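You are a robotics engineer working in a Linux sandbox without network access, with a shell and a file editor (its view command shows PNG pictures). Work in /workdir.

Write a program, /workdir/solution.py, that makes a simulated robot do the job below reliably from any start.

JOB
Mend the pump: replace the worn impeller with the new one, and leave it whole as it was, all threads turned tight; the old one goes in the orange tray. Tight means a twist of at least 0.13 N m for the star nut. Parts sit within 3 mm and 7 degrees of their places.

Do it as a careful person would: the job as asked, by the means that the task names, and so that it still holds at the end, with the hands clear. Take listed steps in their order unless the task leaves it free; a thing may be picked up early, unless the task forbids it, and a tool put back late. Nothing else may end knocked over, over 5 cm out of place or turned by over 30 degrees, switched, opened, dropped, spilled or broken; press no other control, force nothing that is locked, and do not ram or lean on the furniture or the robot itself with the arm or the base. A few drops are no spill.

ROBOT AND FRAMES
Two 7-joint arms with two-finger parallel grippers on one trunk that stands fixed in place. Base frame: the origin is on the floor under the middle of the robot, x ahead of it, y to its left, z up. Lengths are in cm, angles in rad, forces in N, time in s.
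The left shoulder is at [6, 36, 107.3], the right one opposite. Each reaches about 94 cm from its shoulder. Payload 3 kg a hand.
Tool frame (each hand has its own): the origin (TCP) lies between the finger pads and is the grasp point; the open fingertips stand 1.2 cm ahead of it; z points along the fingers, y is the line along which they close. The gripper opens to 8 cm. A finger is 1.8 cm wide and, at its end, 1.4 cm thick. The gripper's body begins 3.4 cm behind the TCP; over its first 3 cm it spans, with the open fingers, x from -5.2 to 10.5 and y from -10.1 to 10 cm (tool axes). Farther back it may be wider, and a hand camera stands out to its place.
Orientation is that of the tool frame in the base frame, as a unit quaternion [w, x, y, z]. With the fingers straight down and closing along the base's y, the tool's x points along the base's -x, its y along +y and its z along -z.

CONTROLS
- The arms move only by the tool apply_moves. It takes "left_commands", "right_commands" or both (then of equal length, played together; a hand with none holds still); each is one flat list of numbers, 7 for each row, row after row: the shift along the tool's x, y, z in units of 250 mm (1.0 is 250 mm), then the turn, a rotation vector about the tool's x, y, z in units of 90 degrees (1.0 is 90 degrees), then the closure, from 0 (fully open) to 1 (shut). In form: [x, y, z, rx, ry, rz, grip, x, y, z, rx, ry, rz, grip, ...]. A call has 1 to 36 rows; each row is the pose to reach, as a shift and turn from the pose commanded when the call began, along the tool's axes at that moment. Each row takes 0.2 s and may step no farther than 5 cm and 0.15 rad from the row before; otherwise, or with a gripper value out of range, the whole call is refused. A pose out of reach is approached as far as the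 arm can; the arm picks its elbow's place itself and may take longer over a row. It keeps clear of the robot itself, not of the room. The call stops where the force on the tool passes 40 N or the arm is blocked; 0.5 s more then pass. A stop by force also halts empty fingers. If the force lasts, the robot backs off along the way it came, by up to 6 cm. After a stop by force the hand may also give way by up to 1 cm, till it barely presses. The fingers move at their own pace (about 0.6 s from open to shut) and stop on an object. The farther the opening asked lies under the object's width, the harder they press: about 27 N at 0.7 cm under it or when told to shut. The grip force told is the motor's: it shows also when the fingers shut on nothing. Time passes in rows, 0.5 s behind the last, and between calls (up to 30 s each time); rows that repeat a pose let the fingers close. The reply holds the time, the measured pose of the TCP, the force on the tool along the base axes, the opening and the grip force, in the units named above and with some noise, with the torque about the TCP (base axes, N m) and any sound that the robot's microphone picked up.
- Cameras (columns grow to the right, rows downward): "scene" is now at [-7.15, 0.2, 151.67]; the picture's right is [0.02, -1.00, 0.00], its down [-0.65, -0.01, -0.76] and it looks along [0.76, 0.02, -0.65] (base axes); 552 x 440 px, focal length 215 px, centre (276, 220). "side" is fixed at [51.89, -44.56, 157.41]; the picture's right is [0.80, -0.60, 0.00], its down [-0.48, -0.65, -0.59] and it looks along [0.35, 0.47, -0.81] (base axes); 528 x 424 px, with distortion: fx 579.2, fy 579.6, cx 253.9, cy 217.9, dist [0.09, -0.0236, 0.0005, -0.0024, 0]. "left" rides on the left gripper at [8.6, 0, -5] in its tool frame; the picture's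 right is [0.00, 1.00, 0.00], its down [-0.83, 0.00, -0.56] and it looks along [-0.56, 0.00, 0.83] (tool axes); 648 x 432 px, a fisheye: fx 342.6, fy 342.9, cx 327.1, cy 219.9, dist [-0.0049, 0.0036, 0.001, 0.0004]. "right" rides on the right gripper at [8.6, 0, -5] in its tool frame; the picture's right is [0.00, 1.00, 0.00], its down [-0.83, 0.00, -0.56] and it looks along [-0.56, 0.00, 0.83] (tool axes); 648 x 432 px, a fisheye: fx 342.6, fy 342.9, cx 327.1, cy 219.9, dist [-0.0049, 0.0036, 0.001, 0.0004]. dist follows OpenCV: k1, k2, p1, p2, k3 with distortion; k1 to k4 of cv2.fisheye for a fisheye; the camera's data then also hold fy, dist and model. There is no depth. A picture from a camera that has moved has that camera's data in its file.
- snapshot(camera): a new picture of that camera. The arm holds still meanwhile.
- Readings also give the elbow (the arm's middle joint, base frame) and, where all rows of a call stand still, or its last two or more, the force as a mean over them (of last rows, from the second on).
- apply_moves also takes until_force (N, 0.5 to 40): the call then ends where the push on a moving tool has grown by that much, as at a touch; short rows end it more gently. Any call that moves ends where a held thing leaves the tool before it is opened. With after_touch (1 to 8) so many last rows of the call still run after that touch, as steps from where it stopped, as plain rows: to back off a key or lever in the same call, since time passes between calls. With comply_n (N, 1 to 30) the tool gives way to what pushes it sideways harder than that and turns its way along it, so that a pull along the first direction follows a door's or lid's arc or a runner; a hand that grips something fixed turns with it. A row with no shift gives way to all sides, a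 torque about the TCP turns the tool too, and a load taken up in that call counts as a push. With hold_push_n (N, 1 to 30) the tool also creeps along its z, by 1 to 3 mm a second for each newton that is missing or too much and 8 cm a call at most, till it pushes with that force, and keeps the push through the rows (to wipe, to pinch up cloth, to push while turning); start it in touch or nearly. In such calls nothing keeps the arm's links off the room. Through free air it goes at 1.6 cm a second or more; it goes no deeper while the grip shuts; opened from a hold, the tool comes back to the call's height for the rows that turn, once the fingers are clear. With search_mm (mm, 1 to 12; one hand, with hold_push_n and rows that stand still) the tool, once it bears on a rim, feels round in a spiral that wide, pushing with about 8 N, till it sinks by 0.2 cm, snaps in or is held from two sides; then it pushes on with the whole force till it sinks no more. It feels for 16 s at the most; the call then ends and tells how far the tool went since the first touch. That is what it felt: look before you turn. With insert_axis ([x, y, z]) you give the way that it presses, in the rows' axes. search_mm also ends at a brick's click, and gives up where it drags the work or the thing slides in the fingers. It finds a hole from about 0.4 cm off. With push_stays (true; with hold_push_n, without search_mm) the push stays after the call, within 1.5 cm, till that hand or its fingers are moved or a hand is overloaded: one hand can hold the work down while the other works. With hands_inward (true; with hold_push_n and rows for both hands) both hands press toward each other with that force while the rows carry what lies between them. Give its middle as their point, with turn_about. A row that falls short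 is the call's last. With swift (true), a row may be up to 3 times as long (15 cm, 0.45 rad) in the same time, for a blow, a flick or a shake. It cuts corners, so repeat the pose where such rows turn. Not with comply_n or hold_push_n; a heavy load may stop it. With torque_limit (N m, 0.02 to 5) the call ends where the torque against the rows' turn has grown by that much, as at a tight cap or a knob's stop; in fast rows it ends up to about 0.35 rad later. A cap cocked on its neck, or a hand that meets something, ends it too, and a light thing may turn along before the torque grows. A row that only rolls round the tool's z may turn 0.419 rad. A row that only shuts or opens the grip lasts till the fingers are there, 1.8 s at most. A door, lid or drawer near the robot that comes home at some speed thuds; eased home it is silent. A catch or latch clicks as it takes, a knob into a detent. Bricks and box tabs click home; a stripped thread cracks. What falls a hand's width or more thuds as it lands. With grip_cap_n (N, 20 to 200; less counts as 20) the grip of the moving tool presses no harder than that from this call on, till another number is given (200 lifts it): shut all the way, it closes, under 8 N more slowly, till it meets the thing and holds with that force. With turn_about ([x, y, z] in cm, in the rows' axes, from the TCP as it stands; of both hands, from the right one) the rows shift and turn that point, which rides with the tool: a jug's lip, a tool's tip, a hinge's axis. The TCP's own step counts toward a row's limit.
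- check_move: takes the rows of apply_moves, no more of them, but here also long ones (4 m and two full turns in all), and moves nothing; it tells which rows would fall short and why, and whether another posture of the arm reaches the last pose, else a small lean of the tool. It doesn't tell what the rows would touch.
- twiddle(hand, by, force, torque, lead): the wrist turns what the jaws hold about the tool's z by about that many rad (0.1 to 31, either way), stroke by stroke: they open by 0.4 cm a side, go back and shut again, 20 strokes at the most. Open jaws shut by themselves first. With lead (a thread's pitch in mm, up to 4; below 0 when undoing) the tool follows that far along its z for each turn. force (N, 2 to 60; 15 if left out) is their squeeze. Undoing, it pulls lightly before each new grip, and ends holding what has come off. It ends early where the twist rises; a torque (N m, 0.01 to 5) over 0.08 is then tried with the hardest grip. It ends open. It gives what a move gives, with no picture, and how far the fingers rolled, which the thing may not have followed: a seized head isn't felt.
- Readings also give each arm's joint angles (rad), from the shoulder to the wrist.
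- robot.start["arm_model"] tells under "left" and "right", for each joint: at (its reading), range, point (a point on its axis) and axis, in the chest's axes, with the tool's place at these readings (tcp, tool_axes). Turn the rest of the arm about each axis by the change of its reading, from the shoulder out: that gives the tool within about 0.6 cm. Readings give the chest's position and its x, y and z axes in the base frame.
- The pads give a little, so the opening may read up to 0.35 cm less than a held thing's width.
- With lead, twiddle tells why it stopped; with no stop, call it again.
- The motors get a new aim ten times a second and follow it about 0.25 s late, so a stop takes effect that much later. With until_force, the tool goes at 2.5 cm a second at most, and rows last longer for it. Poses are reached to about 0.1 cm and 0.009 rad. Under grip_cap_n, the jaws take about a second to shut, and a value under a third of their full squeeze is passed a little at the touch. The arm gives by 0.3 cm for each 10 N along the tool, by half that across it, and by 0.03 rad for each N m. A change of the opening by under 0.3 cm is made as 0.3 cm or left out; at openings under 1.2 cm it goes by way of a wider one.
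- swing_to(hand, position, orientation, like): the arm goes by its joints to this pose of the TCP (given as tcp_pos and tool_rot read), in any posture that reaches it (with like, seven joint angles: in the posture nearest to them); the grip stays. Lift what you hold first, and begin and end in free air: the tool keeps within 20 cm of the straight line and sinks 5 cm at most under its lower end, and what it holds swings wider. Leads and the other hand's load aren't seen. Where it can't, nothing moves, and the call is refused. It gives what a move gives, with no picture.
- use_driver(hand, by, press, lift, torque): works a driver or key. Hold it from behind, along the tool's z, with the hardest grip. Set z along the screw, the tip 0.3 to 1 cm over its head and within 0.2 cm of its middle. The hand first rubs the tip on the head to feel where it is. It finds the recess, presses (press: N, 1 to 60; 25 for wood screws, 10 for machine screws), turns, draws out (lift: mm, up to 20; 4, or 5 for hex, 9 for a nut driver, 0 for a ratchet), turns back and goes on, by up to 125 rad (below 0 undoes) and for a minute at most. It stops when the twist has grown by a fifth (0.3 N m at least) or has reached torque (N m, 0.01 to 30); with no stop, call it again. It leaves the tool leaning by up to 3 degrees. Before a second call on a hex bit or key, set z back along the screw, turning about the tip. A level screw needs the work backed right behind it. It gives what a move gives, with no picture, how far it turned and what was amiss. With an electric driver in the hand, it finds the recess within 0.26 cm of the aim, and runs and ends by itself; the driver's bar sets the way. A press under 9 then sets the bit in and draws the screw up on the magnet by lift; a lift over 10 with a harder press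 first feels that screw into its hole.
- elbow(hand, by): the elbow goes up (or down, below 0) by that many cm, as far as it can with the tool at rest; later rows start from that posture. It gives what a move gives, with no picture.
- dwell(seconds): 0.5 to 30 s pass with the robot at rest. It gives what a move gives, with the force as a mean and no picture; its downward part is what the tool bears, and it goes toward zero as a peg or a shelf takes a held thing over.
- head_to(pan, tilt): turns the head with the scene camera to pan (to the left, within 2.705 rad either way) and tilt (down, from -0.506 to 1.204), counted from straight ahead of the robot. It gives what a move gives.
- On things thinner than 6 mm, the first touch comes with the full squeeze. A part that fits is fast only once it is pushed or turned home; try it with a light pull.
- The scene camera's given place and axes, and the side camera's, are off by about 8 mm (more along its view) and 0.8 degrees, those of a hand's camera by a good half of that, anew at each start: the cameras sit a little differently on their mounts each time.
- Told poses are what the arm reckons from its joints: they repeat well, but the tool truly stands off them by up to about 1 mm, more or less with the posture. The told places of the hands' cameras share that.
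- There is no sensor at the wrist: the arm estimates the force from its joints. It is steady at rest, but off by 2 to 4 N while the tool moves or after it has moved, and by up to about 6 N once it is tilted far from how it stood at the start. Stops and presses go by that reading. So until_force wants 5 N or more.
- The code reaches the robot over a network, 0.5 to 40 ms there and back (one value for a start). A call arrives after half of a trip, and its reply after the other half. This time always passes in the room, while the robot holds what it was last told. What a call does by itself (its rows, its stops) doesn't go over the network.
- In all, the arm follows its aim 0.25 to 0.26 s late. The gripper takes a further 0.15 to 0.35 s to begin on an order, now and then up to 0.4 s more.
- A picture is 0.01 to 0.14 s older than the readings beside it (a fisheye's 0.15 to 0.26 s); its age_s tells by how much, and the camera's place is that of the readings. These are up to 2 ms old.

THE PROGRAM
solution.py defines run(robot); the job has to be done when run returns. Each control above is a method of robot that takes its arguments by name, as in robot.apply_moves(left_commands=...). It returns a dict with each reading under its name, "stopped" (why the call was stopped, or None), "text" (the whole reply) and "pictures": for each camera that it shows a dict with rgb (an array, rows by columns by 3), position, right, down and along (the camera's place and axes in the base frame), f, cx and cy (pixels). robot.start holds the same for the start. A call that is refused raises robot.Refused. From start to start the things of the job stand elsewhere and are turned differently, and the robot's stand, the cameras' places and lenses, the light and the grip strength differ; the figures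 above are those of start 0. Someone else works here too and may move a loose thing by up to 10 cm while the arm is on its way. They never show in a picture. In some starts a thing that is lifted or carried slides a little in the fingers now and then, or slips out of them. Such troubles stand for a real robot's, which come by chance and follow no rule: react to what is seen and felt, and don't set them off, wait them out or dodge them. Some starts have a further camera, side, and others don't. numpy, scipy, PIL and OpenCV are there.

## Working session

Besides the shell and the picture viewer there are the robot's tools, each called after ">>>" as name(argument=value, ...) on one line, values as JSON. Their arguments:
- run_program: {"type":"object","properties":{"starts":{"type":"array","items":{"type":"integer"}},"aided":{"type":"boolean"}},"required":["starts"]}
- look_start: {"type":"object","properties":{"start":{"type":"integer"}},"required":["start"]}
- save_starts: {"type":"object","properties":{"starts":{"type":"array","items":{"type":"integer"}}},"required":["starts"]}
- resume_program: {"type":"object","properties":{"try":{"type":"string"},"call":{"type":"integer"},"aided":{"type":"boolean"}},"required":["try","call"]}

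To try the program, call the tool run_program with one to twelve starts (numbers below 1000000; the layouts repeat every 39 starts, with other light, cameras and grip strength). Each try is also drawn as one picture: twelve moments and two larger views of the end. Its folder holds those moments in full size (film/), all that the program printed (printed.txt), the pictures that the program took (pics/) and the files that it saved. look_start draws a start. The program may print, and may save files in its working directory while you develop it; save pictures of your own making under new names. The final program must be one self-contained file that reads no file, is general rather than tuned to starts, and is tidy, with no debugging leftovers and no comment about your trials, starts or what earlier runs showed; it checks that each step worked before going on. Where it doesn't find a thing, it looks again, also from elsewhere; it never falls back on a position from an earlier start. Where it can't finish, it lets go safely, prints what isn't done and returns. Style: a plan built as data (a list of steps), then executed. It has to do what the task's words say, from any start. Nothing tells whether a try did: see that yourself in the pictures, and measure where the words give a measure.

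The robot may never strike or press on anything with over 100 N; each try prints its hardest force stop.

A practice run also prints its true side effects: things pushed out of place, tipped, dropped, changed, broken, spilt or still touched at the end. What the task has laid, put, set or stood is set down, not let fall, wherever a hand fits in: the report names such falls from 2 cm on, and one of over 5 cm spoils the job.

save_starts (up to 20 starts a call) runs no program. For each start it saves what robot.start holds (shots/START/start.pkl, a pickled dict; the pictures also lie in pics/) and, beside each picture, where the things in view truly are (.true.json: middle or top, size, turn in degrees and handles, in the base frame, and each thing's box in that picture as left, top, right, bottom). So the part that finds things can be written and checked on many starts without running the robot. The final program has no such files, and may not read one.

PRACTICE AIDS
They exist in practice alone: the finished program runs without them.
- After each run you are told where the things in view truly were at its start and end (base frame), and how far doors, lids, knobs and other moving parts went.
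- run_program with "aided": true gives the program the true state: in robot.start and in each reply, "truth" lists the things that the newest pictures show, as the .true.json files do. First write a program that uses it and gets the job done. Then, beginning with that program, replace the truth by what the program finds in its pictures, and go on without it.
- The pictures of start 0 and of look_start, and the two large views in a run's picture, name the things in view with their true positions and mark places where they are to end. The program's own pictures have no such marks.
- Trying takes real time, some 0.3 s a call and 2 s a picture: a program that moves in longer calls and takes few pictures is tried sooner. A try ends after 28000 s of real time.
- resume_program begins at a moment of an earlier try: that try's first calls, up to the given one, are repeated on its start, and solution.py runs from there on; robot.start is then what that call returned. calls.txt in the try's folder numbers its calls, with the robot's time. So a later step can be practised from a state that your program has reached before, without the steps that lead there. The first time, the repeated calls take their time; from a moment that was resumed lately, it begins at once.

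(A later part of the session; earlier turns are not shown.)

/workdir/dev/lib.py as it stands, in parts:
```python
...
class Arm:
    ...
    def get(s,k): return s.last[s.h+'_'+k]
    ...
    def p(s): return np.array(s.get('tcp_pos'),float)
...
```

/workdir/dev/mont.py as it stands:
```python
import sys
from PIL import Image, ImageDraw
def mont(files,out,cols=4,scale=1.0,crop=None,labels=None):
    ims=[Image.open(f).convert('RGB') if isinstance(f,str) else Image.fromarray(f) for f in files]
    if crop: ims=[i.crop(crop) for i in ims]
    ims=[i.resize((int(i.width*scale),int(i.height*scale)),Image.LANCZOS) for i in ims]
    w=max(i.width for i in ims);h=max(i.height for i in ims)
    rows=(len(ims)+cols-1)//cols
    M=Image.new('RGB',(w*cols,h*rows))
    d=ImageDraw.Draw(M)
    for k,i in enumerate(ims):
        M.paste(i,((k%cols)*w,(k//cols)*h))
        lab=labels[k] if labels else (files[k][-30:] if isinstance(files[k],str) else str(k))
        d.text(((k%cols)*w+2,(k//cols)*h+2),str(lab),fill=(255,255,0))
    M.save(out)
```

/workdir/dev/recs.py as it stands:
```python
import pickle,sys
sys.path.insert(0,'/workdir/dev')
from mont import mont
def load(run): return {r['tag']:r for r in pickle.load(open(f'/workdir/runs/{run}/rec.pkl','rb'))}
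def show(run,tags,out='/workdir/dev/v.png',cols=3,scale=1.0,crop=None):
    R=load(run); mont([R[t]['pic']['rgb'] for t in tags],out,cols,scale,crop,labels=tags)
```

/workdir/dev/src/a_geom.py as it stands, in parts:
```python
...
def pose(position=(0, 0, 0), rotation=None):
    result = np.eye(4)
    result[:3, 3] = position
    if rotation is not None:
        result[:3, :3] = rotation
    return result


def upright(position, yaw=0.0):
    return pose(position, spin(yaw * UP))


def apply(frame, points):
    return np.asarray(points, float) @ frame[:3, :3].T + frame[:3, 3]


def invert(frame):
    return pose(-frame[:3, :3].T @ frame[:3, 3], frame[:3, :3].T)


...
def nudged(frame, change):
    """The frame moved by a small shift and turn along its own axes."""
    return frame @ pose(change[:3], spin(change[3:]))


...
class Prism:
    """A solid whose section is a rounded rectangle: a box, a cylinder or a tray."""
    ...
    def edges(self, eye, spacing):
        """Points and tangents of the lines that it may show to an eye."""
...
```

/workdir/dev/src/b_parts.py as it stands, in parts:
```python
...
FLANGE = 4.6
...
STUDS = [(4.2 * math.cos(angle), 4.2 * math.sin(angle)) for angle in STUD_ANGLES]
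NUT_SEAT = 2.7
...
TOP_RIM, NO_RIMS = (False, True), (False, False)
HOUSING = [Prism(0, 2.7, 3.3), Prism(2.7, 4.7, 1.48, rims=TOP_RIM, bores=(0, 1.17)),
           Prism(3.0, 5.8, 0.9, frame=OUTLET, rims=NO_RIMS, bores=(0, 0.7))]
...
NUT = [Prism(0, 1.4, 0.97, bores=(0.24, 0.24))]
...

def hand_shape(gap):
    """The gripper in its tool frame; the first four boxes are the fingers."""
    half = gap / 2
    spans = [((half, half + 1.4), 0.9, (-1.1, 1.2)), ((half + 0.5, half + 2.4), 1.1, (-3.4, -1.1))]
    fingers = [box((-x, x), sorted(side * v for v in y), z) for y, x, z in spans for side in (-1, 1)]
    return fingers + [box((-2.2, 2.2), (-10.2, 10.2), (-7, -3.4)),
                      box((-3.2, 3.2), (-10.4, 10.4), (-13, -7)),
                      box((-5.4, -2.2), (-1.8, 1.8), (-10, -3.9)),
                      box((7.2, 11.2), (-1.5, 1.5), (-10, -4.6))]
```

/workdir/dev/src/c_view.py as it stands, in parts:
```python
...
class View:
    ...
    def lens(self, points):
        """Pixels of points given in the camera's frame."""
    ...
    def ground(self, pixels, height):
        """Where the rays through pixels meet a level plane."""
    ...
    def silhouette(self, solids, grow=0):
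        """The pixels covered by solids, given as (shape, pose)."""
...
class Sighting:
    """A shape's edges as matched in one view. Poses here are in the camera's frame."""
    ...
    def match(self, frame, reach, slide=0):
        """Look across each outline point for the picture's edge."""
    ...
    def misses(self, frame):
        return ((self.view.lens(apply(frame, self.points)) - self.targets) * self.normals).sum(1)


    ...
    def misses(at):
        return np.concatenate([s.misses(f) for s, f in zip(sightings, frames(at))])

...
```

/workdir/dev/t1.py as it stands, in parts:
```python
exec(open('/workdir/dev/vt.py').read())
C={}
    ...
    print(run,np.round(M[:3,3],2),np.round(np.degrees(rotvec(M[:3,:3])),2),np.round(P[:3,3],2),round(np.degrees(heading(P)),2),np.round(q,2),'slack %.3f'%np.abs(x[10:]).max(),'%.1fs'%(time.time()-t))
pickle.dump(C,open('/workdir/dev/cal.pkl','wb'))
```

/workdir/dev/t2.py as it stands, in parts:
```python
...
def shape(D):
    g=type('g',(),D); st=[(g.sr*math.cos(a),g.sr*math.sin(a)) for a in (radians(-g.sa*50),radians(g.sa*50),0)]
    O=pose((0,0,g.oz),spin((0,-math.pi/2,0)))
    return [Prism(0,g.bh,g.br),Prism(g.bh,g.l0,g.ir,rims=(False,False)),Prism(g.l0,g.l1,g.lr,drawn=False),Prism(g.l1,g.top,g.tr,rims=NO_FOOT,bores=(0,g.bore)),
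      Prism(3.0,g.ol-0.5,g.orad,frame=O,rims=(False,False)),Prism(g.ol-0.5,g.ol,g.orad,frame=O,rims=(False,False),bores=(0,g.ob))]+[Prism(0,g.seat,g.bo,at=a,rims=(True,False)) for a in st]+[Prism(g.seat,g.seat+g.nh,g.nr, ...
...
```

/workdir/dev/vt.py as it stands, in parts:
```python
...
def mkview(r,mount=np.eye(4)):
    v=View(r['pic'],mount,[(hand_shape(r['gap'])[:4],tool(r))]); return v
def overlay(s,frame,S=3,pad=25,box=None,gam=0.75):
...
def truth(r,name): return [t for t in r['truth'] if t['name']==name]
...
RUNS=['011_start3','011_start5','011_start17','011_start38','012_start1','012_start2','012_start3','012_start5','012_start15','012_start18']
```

View /workdir/dev/v.png

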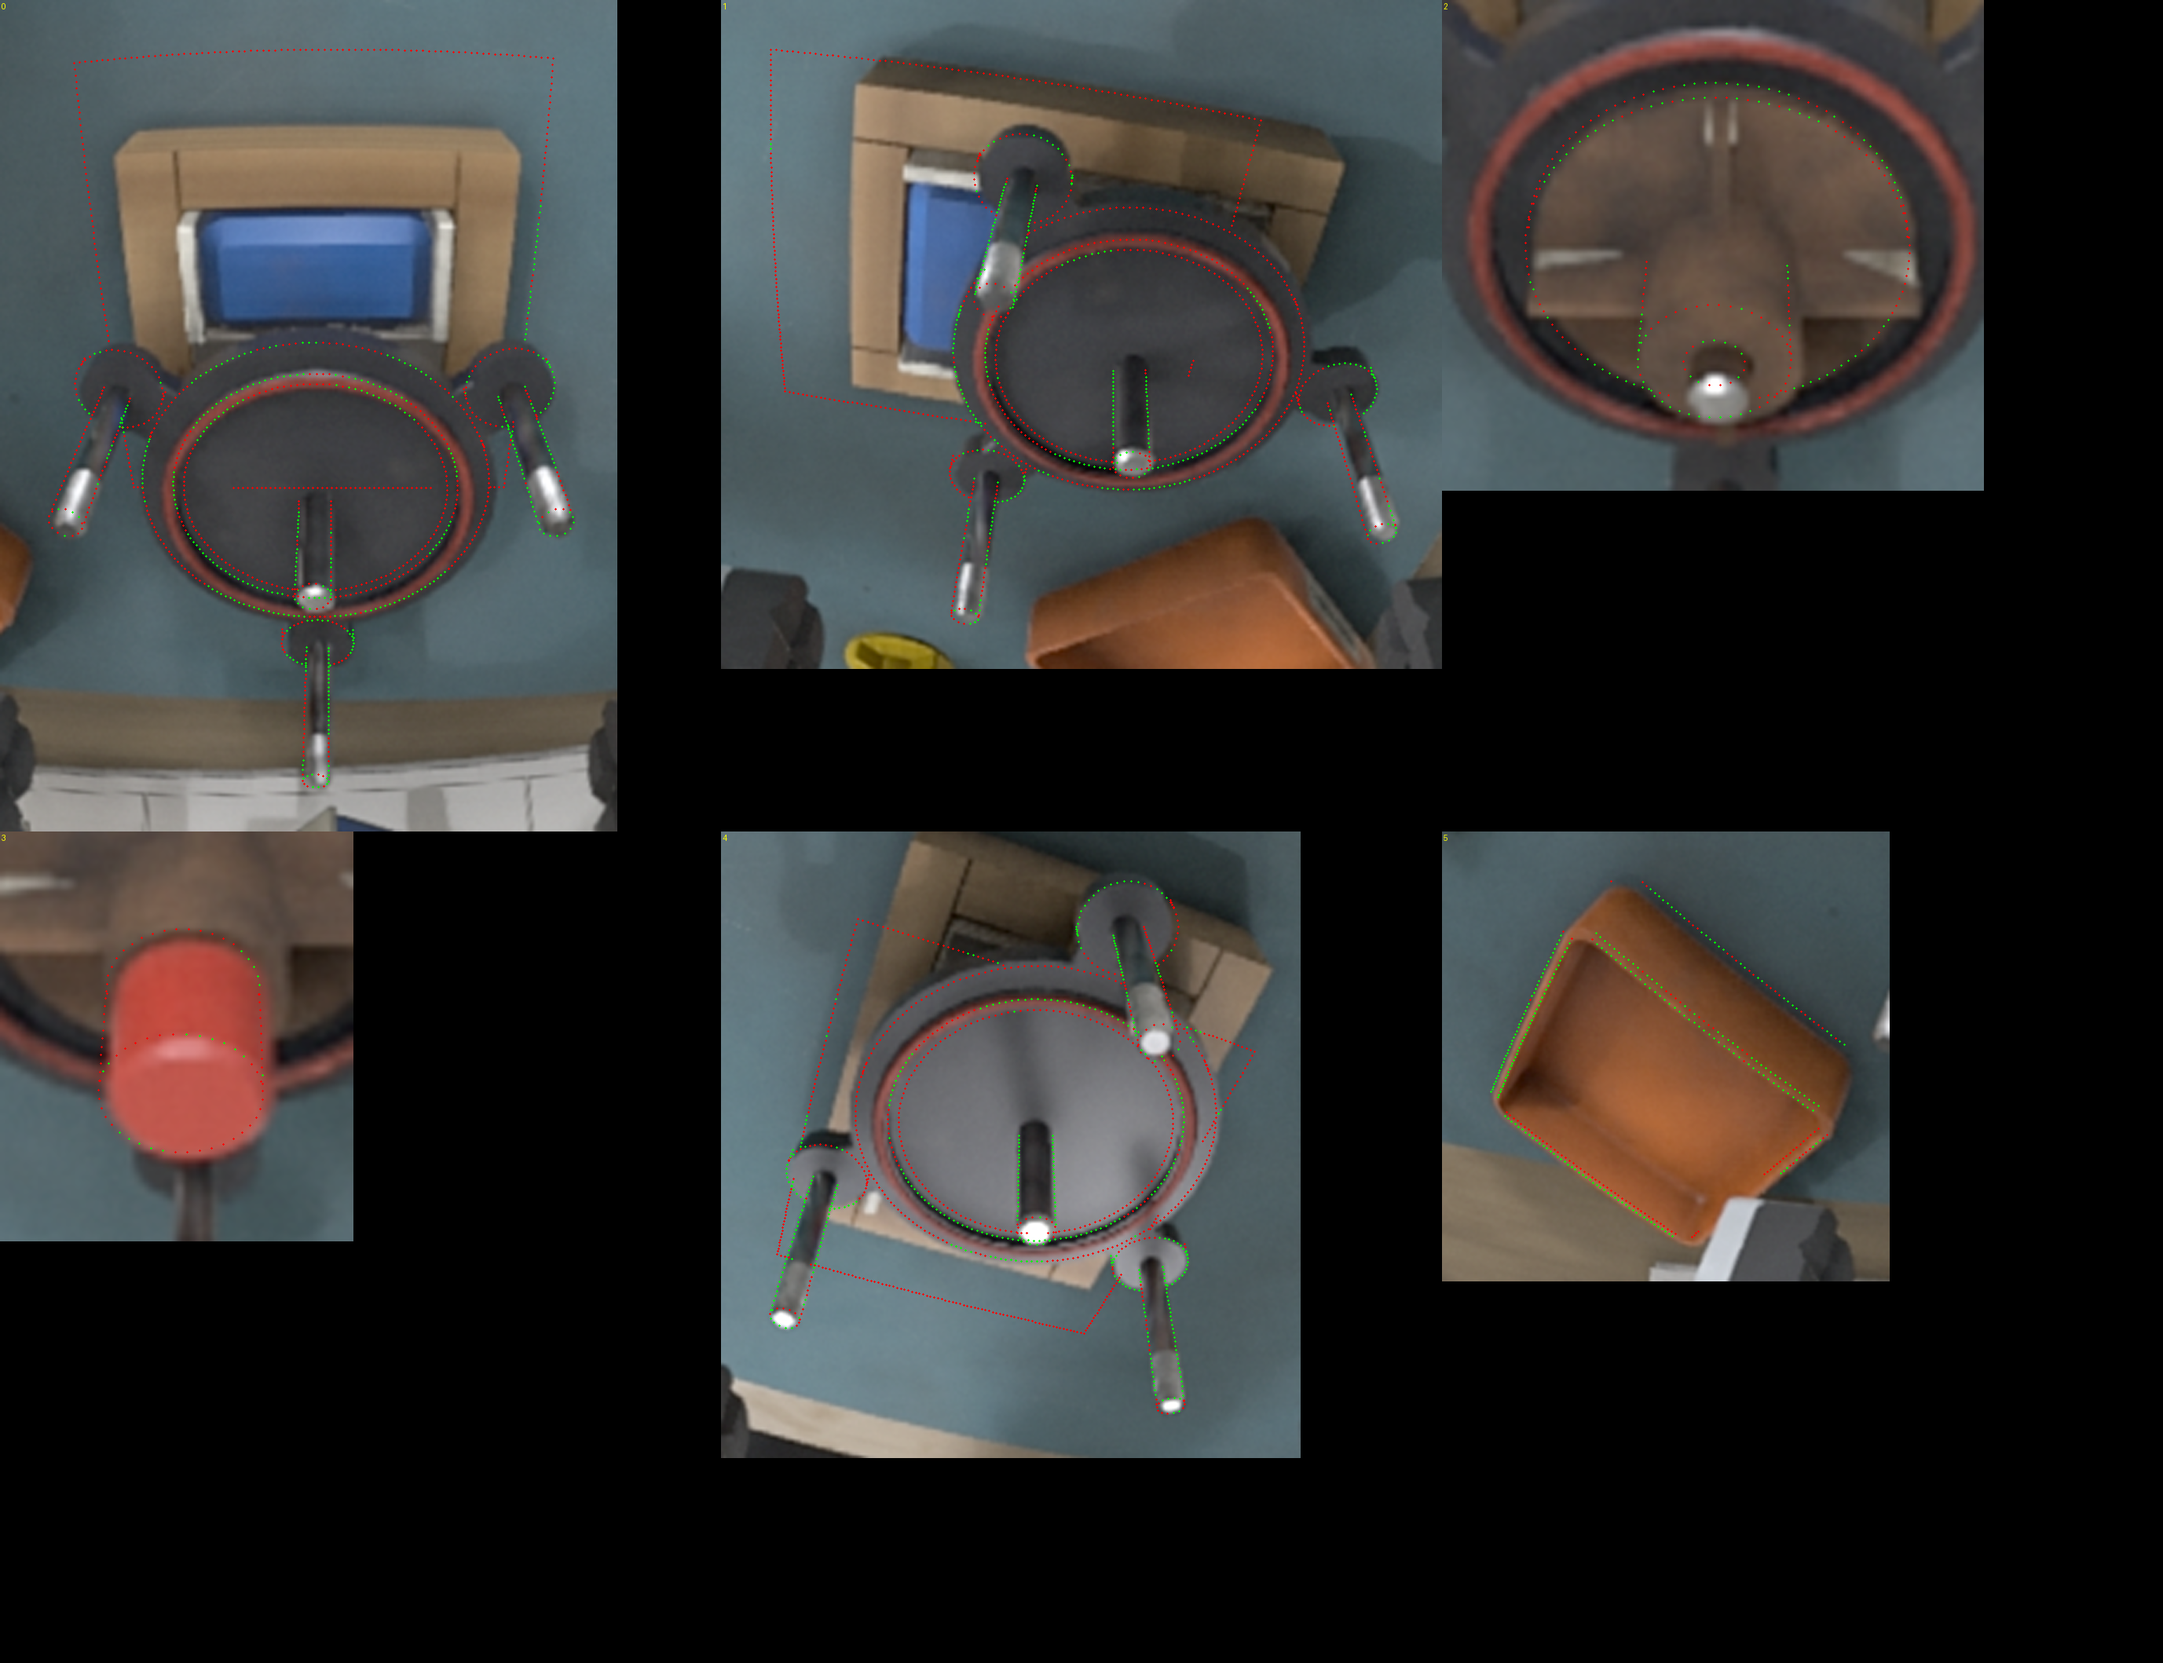

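```bash
cd /workdir; cat > dev/dims.py <<'EOF'
exec(open('/workdir/dev/vt.py').read())
from scipy.spatial import cKDTree
C=pickle.load(open('/workdir/dev/cal.pkl','rb'))
def dims(D,shape,items,sp=(.3,.3,.02,.005,.005,.02),fixed=()):
    keys=[k for k in D if k not in fixed]; nk=len(keys); sp=np.array(sp)
    data=[dict(s=Sighting(v,shape(D)),P=P,x=np.zeros(6)) for v,P in items]
    fr=lambda d,x: invert(d['s'].view.camera)@nudged(d['P'],x)
    for it,reach in enumerate((5,4,3,3,2,2,2,2)):
        sh=shape(D); shp=[shape({**D,k:D[k]+0.01}) for k in keys]
        N=nk+6*len(data); H=np.zeros((N,N)); b=np.zeros(N); qs=[]
        for j,d in enumerate(data):
            s=d['s']; f=fr(d,d['x']); s.shape=sh; s.match(f,reach,slide=8*(it==0)); r=s.misses(f); eye=invert(f)[:3,3]
            J=np.zeros((len(r),N))
            for k,u in enumerate(np.eye(6)): J[:,nk+6*j+k]=(s.misses(fr(d,d['x']+1e-4*u))-r)/1e-4
            for k,s2 in enumerate(shp):
                pts,tg=map(np.vstack,zip(*[p.edges(eye,0.03) for p in s2 if p.drawn])); idx=cKDTree(pts).query(s.points)[1]
                dlt=pts[idx]-s.points; dlt-=tg[idx]*(dlt*tg[idx]).sum(1,keepdims=True); dlt[np.linalg.norm(dlt,axis=1)>0.02]=0
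                J[:,k]=((s.view.lens(apply(f,s.points+dlt))-s.view.lens(apply(f,s.points)))*s.normals).sum(1)/0.01
            w=0.3*s.weights/(1+(r/(reach/2 if it else 10))**2)**2
            H+=J.T*w@J; b+=J.T*w@r; qs.append(np.mean((np.abs(r)<1.2)&(s.weights>0)))
            sl=slice(nk+6*j,nk+6*j+6); H[sl,sl]+=np.diag(sp**-2.); b[sl]+=d['x']/sp**2
        H[:nk,:nk]+=np.eye(nk)*100
        dx=-np.linalg.solve(H,b)
        for k,key in enumerate(keys): D[key]+=dx[k]
        for j,d in enumerate(data): d['x']=d['x']+dx[nk+6*j:nk+6*j+6]
    print(np.round(qs,2),{k:round(float(v),3) for k,v in D.items()})
    return [overlay(d['s'],fr(d,d['x']),3,12) for d in data],data
EOF
cat > dev/t4.py <<'EOF'
exec(open('/workdir/dev/dims.py').read())
runs=['012_start1','012_start3','012_start15','012_start18']; RR={r:load(r) for r in runs}
def items(tags,off=np.eye(4)): return [(mkview(RR[r][t],C[r][0]),C[r][1]@off) for r in runs for t in tags if t in RR[r]]
def motor(D):
    g=type('g',(),D)
    return [Prism(-g.th,g.fz,g.fr,rims=(True,False)),Prism(-0.1,g.oz,g.o1,rims=TOP_RIM,bores=(0,g.o0)),Prism(0,g.sh,g.sr,rims=TOP_RIM)]+[Prism(-g.th,g.fz,g.er,at=at) for at in STUDS]+[Prism(0,g.st,g.str,at=at,rims=TOP_RIM) for at in STUDS]
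a,_=dims(dict(th=0.5,fz=0,fr=3.35,oz=0.05,o0=2.72,o1=2.95,sh=2.6,sr=0.29,er=0.78,st=3.6,str=0.23),motor,items(['bare0','bare-80','bare-160','bare top']))
def nest(D):
    g=type('g',(),D)
    return [Prism(-4.6,g.top,half=((g.x1-g.x0)/2,g.y),at=((g.x1+g.x0)/2,0)),Prism(-2.6,0,3.3,drawn=False)]
b,_=dims(dict(top=-2.6,x0=-6.3,x1=3.0,y=3.9),nest,items(['bare0','bare-80','bare-160','over']),sp=(.02,.02,.02,.002,.002,.005))
def keeper(D):
    g=type('g',(),D); return [Prism(0,g.h,g.r)]
c,_=dims(dict(h=1.4,r=0.68),keeper,items(['open0','open-80','open-160'],pose((0,0,2))))
def imp(D):
    g=type('g',(),D); return [Prism(0,g.t,g.r),Prism(0.3,g.h,g.hr,rims=TOP_RIM,bores=(0,g.b))]
A=load('013_start1'); M,P=C['012_start1']
it=[(mkview(A[t],M),Q) for t,Q in (('new on',P),('new above',upright((67.6,-1.9,75.1))),('new held',upright((67.6,-1.9,75.1))))]
it+=[(mkview(RR[r]['over'],C[r][0]),upright((*truth(RR[r]['over'],'new impeller')[0]['centre'][:2],75.1))) for r in runs]
e,_=dims(dict(t=0.3,r=2.2,h=2.0,hr=0.8,b=0.32),imp,it)
mont([a[0],a[5],a[14],b[12],b[13],c[0],c[4],c[11],e[0],e[1],e[2],e[3]],'/workdir/dev/v.png',4,0.7)
EOF
python dev/t4.py
```

```text
[0.8  0.87 0.83 0.82 0.79 0.83 0.83 0.81 0.78 0.83 0.78 0.76 0.81 0.86
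 0.83 0.83] {'th': 0.589, 'fz': -0.012, 'fr': 3.399, 'oz': 0.253, 'o0': 2.695, 'o1': 2.908, 'sh': 2.536, 'sr': 0.29, 'er': 0.748, 'st': 3.522, 'str': 0.233}
[0.67 0.92 0.66 0.7  0.8  0.9  0.67 0.76 0.69 0.73 0.64 0.57 0.82 0.91
 0.65 0.54] {'top': -2.59, 'x0': -6.002, 'x1': 3.089, 'y': 3.745}
[0.95 0.91 0.95 0.96 0.91 0.93 0.98 0.91 0.8  0.96 0.95 0.89] {'h': 1.305, 'r': 0.706}
[0.83 0.8  0.8  0.96 1.   0.97 0.97] {'t': 0.232, 'r': 2.211, 'h': 2.039, 'hr': 0.852, 'b': 0.301}
```

View /workdir/dev/v.png

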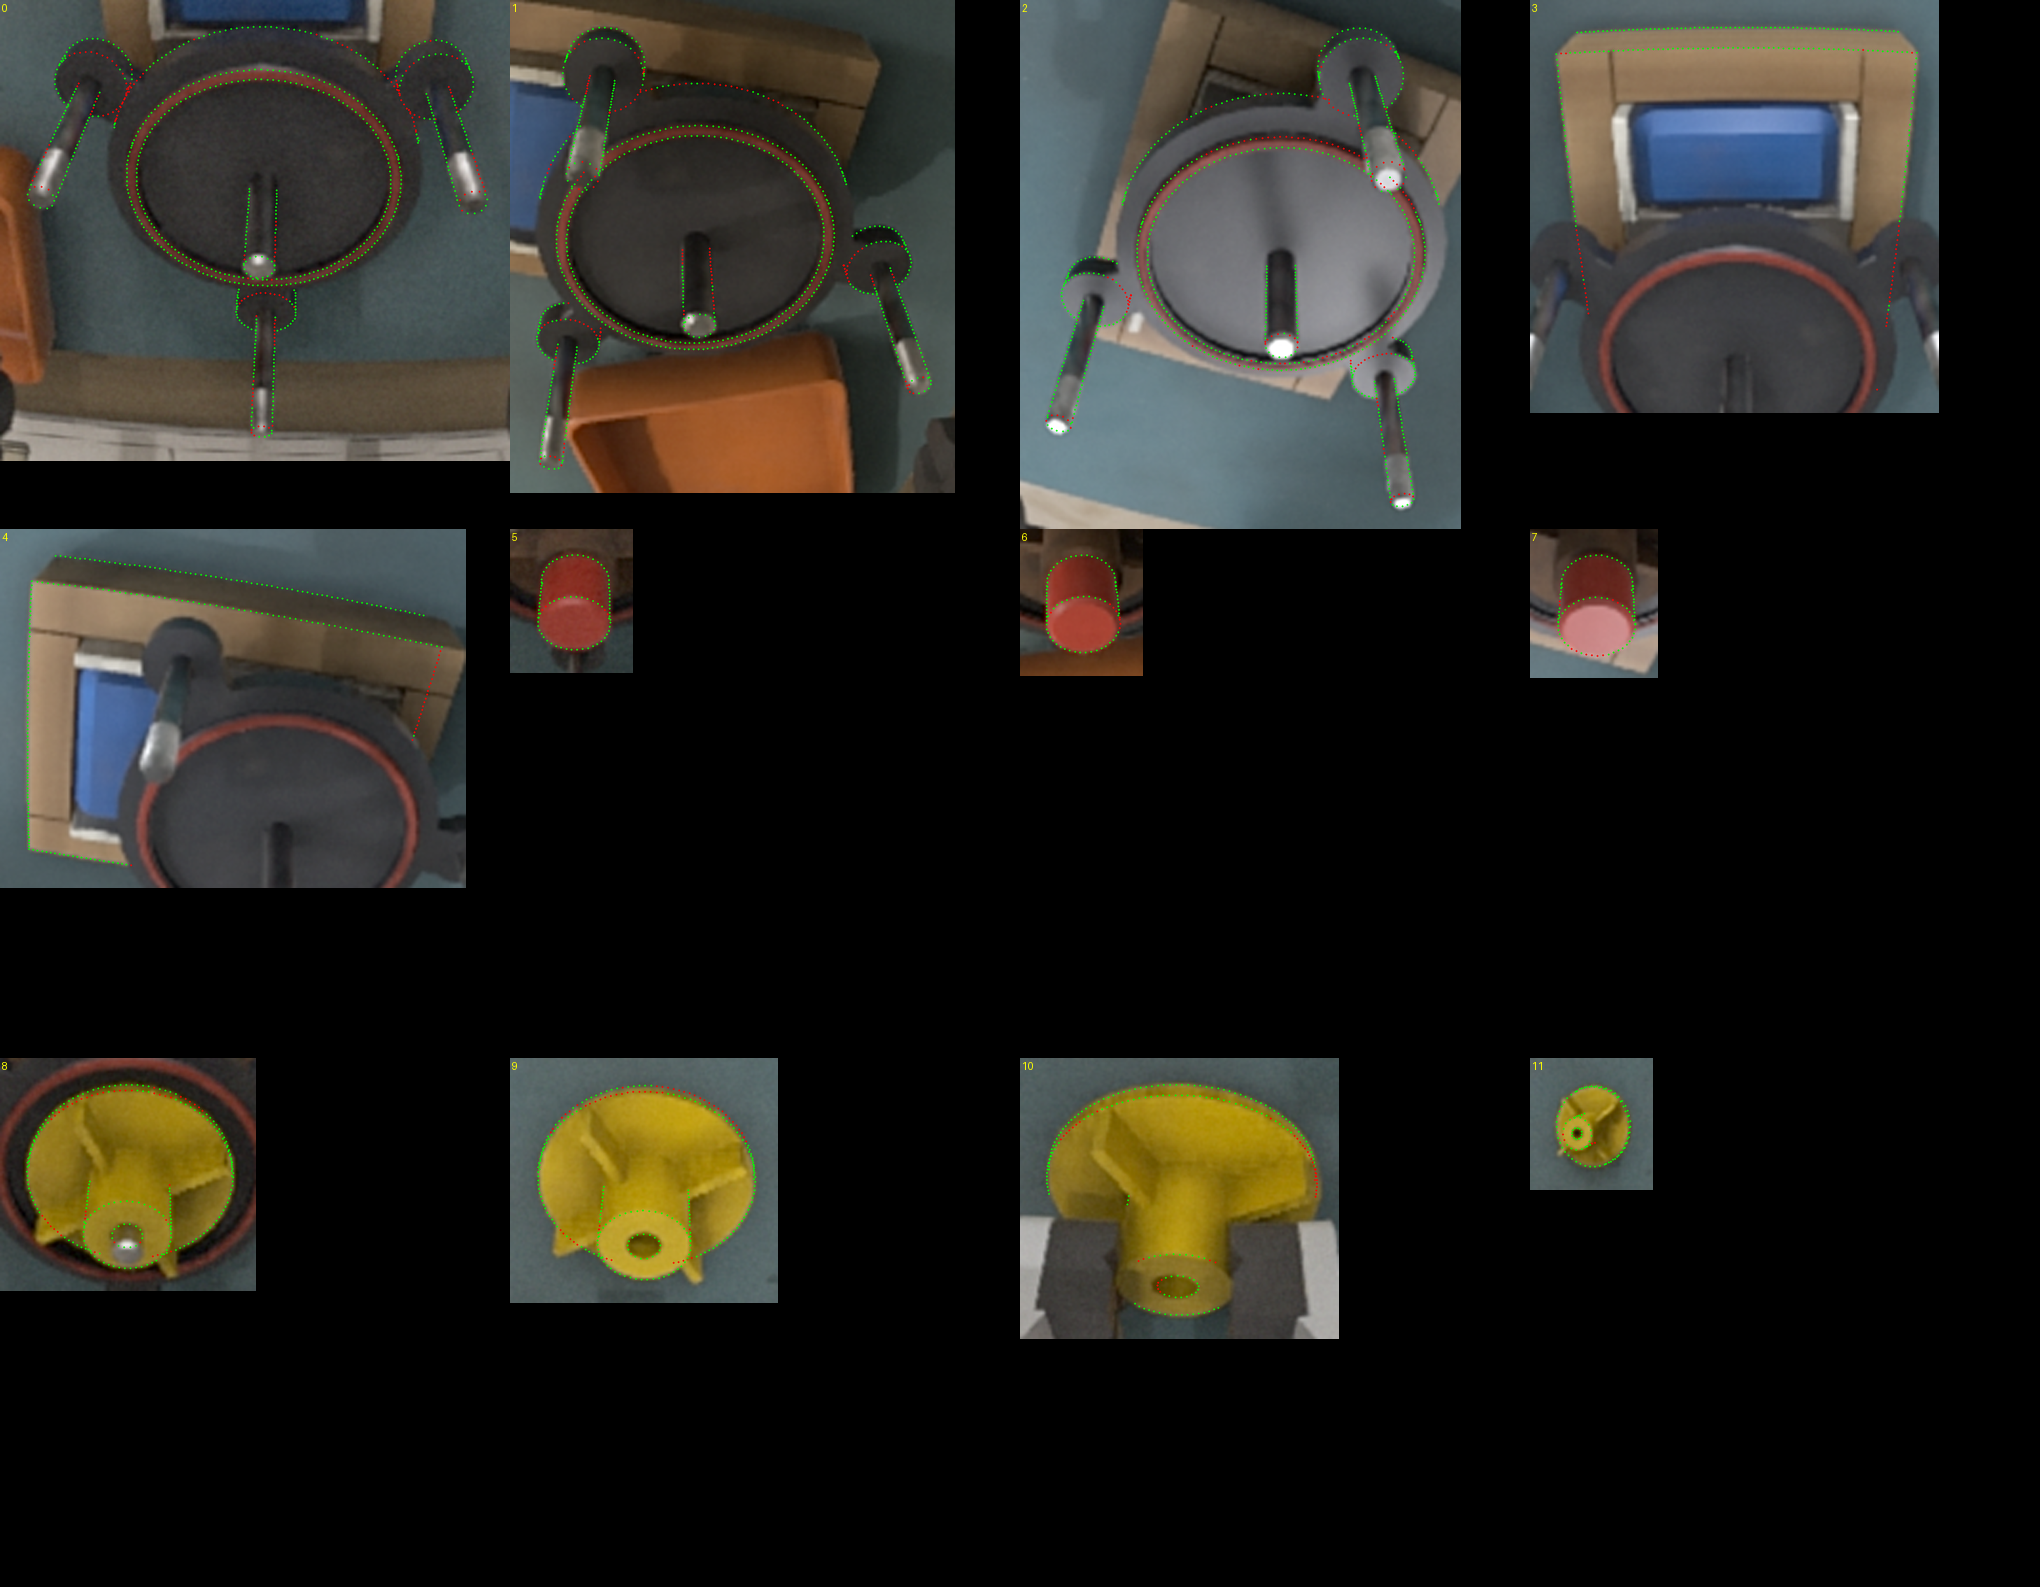

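```bash
cd /workdir; python - <<'EOF'
s=open('dev/src/b_parts.py').read()
a=s.index('NUT = ['); b=s.index('def hand_shape')
s=s[:a]+'''NUT = [Prism(0.03, 1.4, 0.97, bores=(0.24, 0.24))]
KEEPER = [Prism(0.05, 1.35, 0.7, bores=(0.3, 0))]
IMPELLER = [Prism(0, 0.25, 2.2, bores=(0.3, 0)), Prism(0.25, 2.02, 0.85, rims=TOP_RIM, bores=(0, 0.3))]
NUTS_ON = [Prism(NUT_SEAT, NUT_SEAT + 1.4, 0.97, at=at, bores=(0, 0.24)) for at in STUDS]
MOTOR = [Prism(-0.6, 0, 3.4), Prism(0, 0.25, 2.9, rims=TOP_RIM, bores=(0, 2.7)), Prism(0, 2.55, 0.29, rims=TOP_RIM)]
MOTOR += [Prism(-0.6, 0, 0.75, at=at) for at in STUDS]
MOTOR += [Prism(0, 3.55, 0.24, at=at, rims=TOP_RIM) for at in STUDS]
NEST = [box((-6.1, 3.7), (-3.8, 3.8), (-FLANGE, -2.6)), box((-4.8, 2.5), (-2.6, 2.6), (-2.6, -0.6))]
TRAY = [Prism(0, 2.5, 0.8, half=(4.7, 3.7), bores=(0, 0.5))]


'''+s[b:]
open('dev/src/b_parts.py','w').write(s)
EOF
cat > dev/t5.py <<'EOF'
exec(open('/workdir/dev/vt.py').read())
C=pickle.load(open('/workdir/dev/cal.pkl','rb'))
import collections
ST=collections.defaultdict(list)
SH={'new impeller':(IMPELLER,1.0),'worn impeller':(IMPELLER,1.0),'impeller keeper':(KEEPER,0.7),'star nut':(NUT,0.7),'orange tray':(TRAY,1.25),'pump housing':(HOUSING,2.35)}
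for run in RUNS:
    R=load(run); M,P=C[run]
    for tag,r in R.items():
        if any(k in tag for k in('held','up','down',' at')): continue
        v=mkview(r,M); sol=[]
        for t in r['truth']:
            if t['name'] in SH and t['foot_top_z'][0]<75.3:
                c=np.array(t['centre']); 
                if t['name']=='pump housing': c[0]+=0.5
                sol.append((t['name'],SH[t['name']][0],upright((c[0],c[1],75.1),radians(t['yaw']+(90 if t['name']=='pump housing' else 0)))))
        pump=v.silhouette([(HOUSING+NUTS_ON+MOTOR+NEST,P)],5)
        yy,xx=np.mgrid[:432,:648]; g=v.ground(np.dstack([xx,yy]),75.1)-P[:3,3]
        board=(np.abs(g[...,0]+2.5)<14)&(np.abs(g[...,1])<32)&~pump&~v.covered&~v.silhouette([(s,f) for _,s,f in sol],6)&(yy<400)
        rgb=cv2.GaussianBlur(v.rgb,(0,0),1.2)+4
        L=np.dstack([np.log(rgb[...,0]/rgb[...,1]),np.log(rgb[...,2]/rgb[...,1]),np.log(rgb.mean(2))])
        ref=np.median(L[board],axis=0); ST[run,'ref'].append(ref[None]); ST[run,'board'].append((L[board]-ref)[::20])
        for n,s,f in sol:
            m=cv2.erode(v.silhouette([(s,f)]).astype('uint8'),np.ones((7,7)))>0
            m&=~pump&~v.covered&~v.silhouette([(s2,f2) for n2,s2,f2 in sol if f2 is not f],3)
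            ST[run,n].append(L[m]-ref)
for n in ['ref','board']+list(SH):
    print(n)
    for run in RUNS:
        if ST[run,n]:
            a=np.vstack(ST[run,n])
            if len(a): print('  ',run,len(a),*[np.round(np.percentile(a[:,k],[2,20,50,80,98]),2) for k in range(3)])
EOF
python dev/t5.py
```

```text
ref
   011_start3 5 [-0.18 -0.18 -0.18 -0.18 -0.17] [-0.06 -0.06 -0.06 -0.05 -0.05] [4.08 4.14 4.23 4.26 4.29]
   011_start5 5 [-0.23 -0.23 -0.22 -0.22 -0.22] [-0.01 -0.01 -0.01 -0.01 -0.01] [4.24 4.25 4.27 4.38 4.43]
   011_start17 5 [-0.19 -0.19 -0.19 -0.19 -0.19] [-0.02 -0.02 -0.02 -0.02 -0.02] [4.15 4.16 4.21 4.22 4.23]
   011_start38 5 [-0.23 -0.23 -0.23 -0.23 -0.23] [0.   0.   0.   0.01 0.01] [4.17 4.18 4.21 4.33 4.36]
   012_start1 23 [-0.21 -0.2  -0.2  -0.19 -0.19] [-0.    0.    0.    0.01  0.01] [3.97 4.07 4.14 4.18 4.21]
   012_start2 23 [-0.27 -0.26 -0.25 -0.25 -0.24] [0.04 0.05 0.05 0.05 0.05] [4.09 4.29 4.39 4.45 4.52]
   012_start3 23 [-0.19 -0.18 -0.18 -0.17 -0.17] [-0.06 -0.06 -0.05 -0.05 -0.05] [4.06 4.16 4.21 4.29 4.32]
   012_start5 9 [-0.24 -0.24 -0.23 -0.22 -0.22] [-0.01 -0.01 -0.01 -0.01 -0.01] [4.09 4.18 4.23 4.27 4.41]
   012_start15 23 [-0.21 -0.21 -0.2  -0.2  -0.19] [0.01 0.01 0.01 0.01 0.01] [4.17 4.24 4.31 4.39 4.44]
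   012_start18 23 [-0.26 -0.25 -0.25 -0.24 -0.24] [0.06 0.07 0.07 0.07 0.08] [4.19 4.3  4.4  4.45 4.56]
board
   011_start3 23067 [-0.04 -0.02 -0.    0.02  0.06] [-0.04 -0.01 -0.    0.01  0.02] [-0.72 -0.19  0.    0.15  0.35]
   011_start5 24914 [-0.04 -0.02 -0.    0.02  0.05] [-0.03 -0.01 -0.    0.01  0.02] [-0.6  -0.16 -0.    0.14  0.33]
   011_start17 24386 [-0.05 -0.02  0.    0.02  0.06] [-0.04 -0.01 -0.    0.01  0.02] [-0.67 -0.24 -0.    0.13  0.29]
   011_start38 25502 [-0.04 -0.02 -0.    0.02  0.05] [-0.02 -0.01 -0.    0.01  0.02] [-0.61 -0.17  0.    0.14  0.31]
   012_start1 127052 [-0.04 -0.02  0.    0.02  0.05] [-0.04 -0.01  0.    0.01  0.02] [-0.48 -0.15  0.    0.13  0.26]
   012_start2 124154 [-0.04 -0.02  0.    0.02  0.05] [-0.02 -0.01 -0.    0.01  0.02] [-0.61 -0.16  0.    0.11  0.25]
   012_start3 119459 [-0.04 -0.02  0.    0.02  0.06] [-0.04 -0.01  0.    0.01  0.02] [-0.69 -0.18 -0.    0.13  0.31]
   012_start5 49447 [-0.04 -0.02 -0.    0.02  0.05] [-0.03 -0.01  0.    0.01  0.02] [-0.57 -0.12  0.    0.13  0.35]
   012_start15 122969 [-0.04 -0.02  0.    0.02  0.05] [-0.03 -0.01 -0.    0.01  0.02] [-0.58 -0.15  0.    0.12  0.26]
   012_start18 125321 [-0.04 -0.02  0.    0.02  0.05] [-0.03 -0.01 -0.    0.01  0.02] [-0.54 -0.18  0.    0.12  0.24]
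new impeller
   011_start3 11701 [0.31 0.37 0.42 0.47 0.54] [-2.24 -1.56 -1.26 -0.69 -0.42] [-0.94 -0.46  0.2   0.6   0.91]
   011_start5 5234 [0.36 0.4  0.43 0.46 0.51] [-2.16 -1.85 -1.34 -1.1  -0.52] [-0.98 -0.51  0.02  0.47  0.83]
   011_start17 2714 [0.38 0.41 0.45 0.5  0.56] [-2.29 -2.01 -1.68 -1.38 -0.92] [-0.84 -0.42 -0.06  0.4   0.67]
   011_start38 7739 [0.38 0.4  0.43 0.46 0.53] [-2.38 -1.87 -1.58 -1.25 -0.74] [-0.84 -0.29  0.26  0.49  0.71]
   012_start1 12877 [0.39 0.42 0.44 0.48 0.54] [-2.38 -2.03 -1.75 -1.44 -0.94] [-0.79 -0.39  0.01  0.37  0.61]
   012_start2 23596 [0.35 0.4  0.43 0.47 0.52] [-2.44 -1.86 -1.5  -1.29 -0.54] [-1.03 -0.54  0.    0.43  0.72]
   012_start3 21028 [0.33 0.37 0.43 0.48 0.54] [-2.45 -1.97 -1.4  -0.55 -0.36] [-0.93 -0.48  0.1   0.59  0.93]
   012_start5 4560 [0.36 0.39 0.43 0.46 0.51] [-2.13 -1.77 -1.29 -0.94 -0.43] [-0.82 -0.42  0.09  0.5   0.83]
   012_start15 22228 [0.35 0.4  0.43 0.47 0.54] [-2.47 -1.95 -1.5  -1.29 -0.53] [-0.93 -0.5   0.02  0.47  0.76]
   012_start18 13152 [0.39 0.42 0.44 0.47 0.53] [-2.37 -2.02 -1.76 -1.48 -1.08] [-0.82 -0.45 -0.07  0.2   0.45]
worn impeller
   012_start1 13723 [0.21 0.48 0.53 0.56 0.63] [-0.45 -0.36 -0.32 -0.27 -0.09] [-1.77 -1.06 -0.75 -0.49 -0.23]
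   012_start2 14420 [0.34 0.46 0.49 0.52 0.58] [-0.41 -0.31 -0.27 -0.23 -0.16] [-1.69 -0.87 -0.51 -0.3  -0.12]
   012_start3 13359 [0.35 0.47 0.51 0.54 0.63] [-0.46 -0.34 -0.29 -0.25 -0.18] [-1.73 -0.82 -0.48 -0.29 -0.12]
   012_start15 13780 [0.34 0.48 0.51 0.54 0.61] [-0.42 -0.34 -0.3  -0.26 -0.19] [-1.68 -0.94 -0.63 -0.41 -0.2 ]
   012_start18 14060 [0.36 0.46 0.5  0.53 0.58] [-0.38 -0.31 -0.27 -0.23 -0.17] [-1.63 -0.76 -0.47 -0.28 -0.08]
impeller keeper
   012_start1 3092 [0.32 1.21 1.27 1.42 1.49] [-0.31 -0.24 -0.21 -0.18 -0.03] [-0.97 -0.52 -0.06  0.13  0.18]
   012_start2 3334 [0.59 1.21 1.25 1.31 1.4 ] [-0.24 -0.22 -0.19 -0.17 -0.04] [-0.94 -0.22  0.09  0.25  0.31]
   012_start3 2792 [0.87 1.22 1.28 1.34 1.43] [-0.27 -0.25 -0.22 -0.18 -0.08] [-1.   -0.24  0.1   0.18  0.35]
   012_start15 3127 [0.82 1.21 1.25 1.29 1.42] [-0.25 -0.23 -0.2  -0.17 -0.09] [-1.02 -0.35  0.    0.14  0.2 ]
   012_start18 3213 [0.75 1.23 1.26 1.3  1.39] [-0.23 -0.22 -0.19 -0.17 -0.07] [-0.78 -0.24  0.07  0.13  0.33]
star nut
   012_start1 23056 [-0.    0.11  0.21  0.25  0.28] [-0.08 -0.05 -0.03  0.    0.06] [-1.93 -1.28 -0.7  -0.51 -0.25]
   012_start2 26004 [0.02 0.11 0.2  0.25 0.27] [-0.07 -0.04 -0.02  0.01  0.04] [-1.88 -1.24 -0.75 -0.51 -0.12]
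   012_start3 24484 [0.02 0.13 0.21 0.24 0.27] [-0.08 -0.05 -0.02 -0.01  0.01] [-1.9  -1.25 -0.69 -0.52 -0.18]
   012_start5 6956 [0.05 0.15 0.22 0.25 0.26] [-0.05 -0.03 -0.01  0.02  0.04] [-1.54 -0.92 -0.57 -0.47 -0.14]
   012_start15 23781 [0.02 0.12 0.21 0.25 0.26] [-0.05 -0.04 -0.02  0.    0.02] [-1.82 -1.19 -0.67 -0.53 -0.38]
   012_start18 24329 [0.01 0.12 0.2  0.24 0.25] [-0.06 -0.03 -0.01  0.02  0.04] [-1.6  -1.06 -0.7  -0.51 -0.2 ]
orange tray
   011_start3 53187 [0.48 0.86 0.91 0.98 1.2 ] [-1.18 -0.87 -0.74 -0.59 -0.2 ] [-0.96 -0.35  0.06  0.22  0.41]
   011_start5 51305 [0.27 0.85 0.9  0.94 1.11] [-1.01 -0.8  -0.7  -0.58 -0.12] [-0.82 -0.16  0.09  0.25  0.49]
   011_start17 56639 [0.76 0.89 0.93 0.98 1.15] [-1.21 -0.89 -0.77 -0.68 -0.4 ] [-0.98 -0.46  0.02  0.18  0.33]
   011_start38 33437 [0.65 0.87 0.91 0.95 1.12] [-1.02 -0.82 -0.74 -0.66 -0.34] [-0.98 -0.46  0.1   0.22  0.34]
   012_start1 223557 [0.28 0.87 0.91 0.96 1.11] [-1.12 -0.84 -0.72 -0.6  -0.13] [-0.91 -0.41  0.06  0.22  0.58]
   012_start2 218544 [0.71 0.86 0.9  0.94 1.11] [-0.98 -0.78 -0.7  -0.6  -0.35] [-0.97 -0.42 -0.01  0.14  0.29]
   012_start3 234278 [0.65 0.85 0.91 0.98 1.18] [-1.12 -0.89 -0.76 -0.57 -0.31] [-0.97 -0.41  0.07  0.24  0.42]
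   012_start5 84545 [0.3  0.85 0.89 0.94 1.12] [-0.99 -0.79 -0.68 -0.56 -0.14] [-0.87 -0.28  0.12  0.27  0.5 ]
   012_start15 227218 [0.67 0.87 0.9  0.96 1.11] [-1.07 -0.84 -0.74 -0.63 -0.34] [-0.89 -0.4   0.04  0.2   0.33]
   012_start18 206652 [0.58 0.85 0.89 0.93 1.07] [-0.93 -0.74 -0.66 -0.56 -0.28] [-0.96 -0.49 -0.13  0.07  0.27]
pump housing
   012_start1 79828 [0.24 0.26 0.27 0.28 0.29] [-0.21 -0.17 -0.16 -0.15 -0.13] [-0.66  0.03  0.41  0.61  0.79]
   012_start2 75322 [0.23 0.26 0.27 0.27 0.28] [-0.18 -0.16 -0.15 -0.14 -0.12] [-0.73 -0.03  0.35  0.6   0.81]
   012_start3 77144 [0.24 0.26 0.26 0.27 0.29] [-0.22 -0.18 -0.16 -0.15 -0.12] [-0.79 -0.01  0.32  0.63  0.83]
   012_start15 80570 [0.24 0.26 0.27 0.27 0.28] [-0.19 -0.16 -0.15 -0.15 -0.12] [-0.6   0.07  0.41  0.61  0.76]
   012_start18 79418 [0.23 0.25 0.26 0.26 0.28] [-0.19 -0.16 -0.14 -0.13 -0.11] [-0.57  0.16  0.56  0.74  0.84]
```

```bash
cd /workdir; df -h . | tail -1; du -sh runs; ls runs/014_start1/pics | head -5; grep -h -o "stop stopped.*" runs/012_start2/printed.txt | cut -c1-200 | sed 's/row [0-9]*/row N/' | sort | uniq -c; python - <<'EOF'
import pickle,json,numpy as np,glob,cv2
s=pickle.load(open('shots/0/start.pkl','rb'))
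m=s['arm_model']['right']; print(m['at'],m['range'][-1],m['axis'][-1],m['point'][0])
L=pickle.load(open('dev/layouts.pkl','rb')); fr=[]
for n in range(39):
    T={}
    for f in glob.glob(f'shots/{n}/**/*.true.json',recursive=True):
        t=json.load(open(f)); t=t if isinstance(t,list) else t.get('things',t)
        for o in t: T[o['name']]=o
    o=T['drain pump leaflet']; c=L[n]['c']; fr.append((round(o['centre'][0]-c[0]-9.65,1),round(o['centre'][1]-c[1],1),o['yaw']))
print(sorted(fr))
out=[]
for n in range(39):
    s=pickle.load(open(f'shots/{n}/start.pkl','rb')); row=[]
    for cam in ('left','right','scene'):
        rgb=cv2.GaussianBlur(s['pictures'][cam]['rgb'].astype('float32'),(0,0),1.2)+4
        u=np.log(rgb[...,0]/rgb[...,1]); v=np.log(rgb[...,2]/rgb[...,1]); m=(u<-0.11)&(u>-0.4)&(np.abs(v)<0.17)
        k,lab,st,_=cv2.connectedComponentsWithStats(cv2.morphologyEx(m.astype('uint8'),cv2.MORPH_OPEN,np.ones((3,3)))); 
        if k<2: row.append('none'); continue
        i=1+st[1:,4].argmax(); b=lab==i
        row.append('%s %5d/%5d u%.2f v%.2f'%(cam[0],b.sum(),m.sum(),np.median(u[b]),np.median(v[b])))
    print(n,*row,sep=' | ')
EOF
```

```text
/dev/vda        252G  2.0G   80G   3% /
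465M	runs
235_left.json
235_left.png
238_left.json
238_left.png
246_left.json
      6 stop stopped in row N (left hand): the force on the tool changed by as much as was asked; the commanded pose now lies on the row's line, as far along as the tool got
[0.30037, -0.0829, 0.08762, 2.29511, 0.00855, 0.92869, 0.38153] [-3.64774, 2.07694] [0.0004, -0.0003, -1.0] [6.0, -36.0, 0.0]Traceback (most recent call last):
  File "<stdin>", line 10, in <module>
KeyError: 'drain pump leaflet'
```

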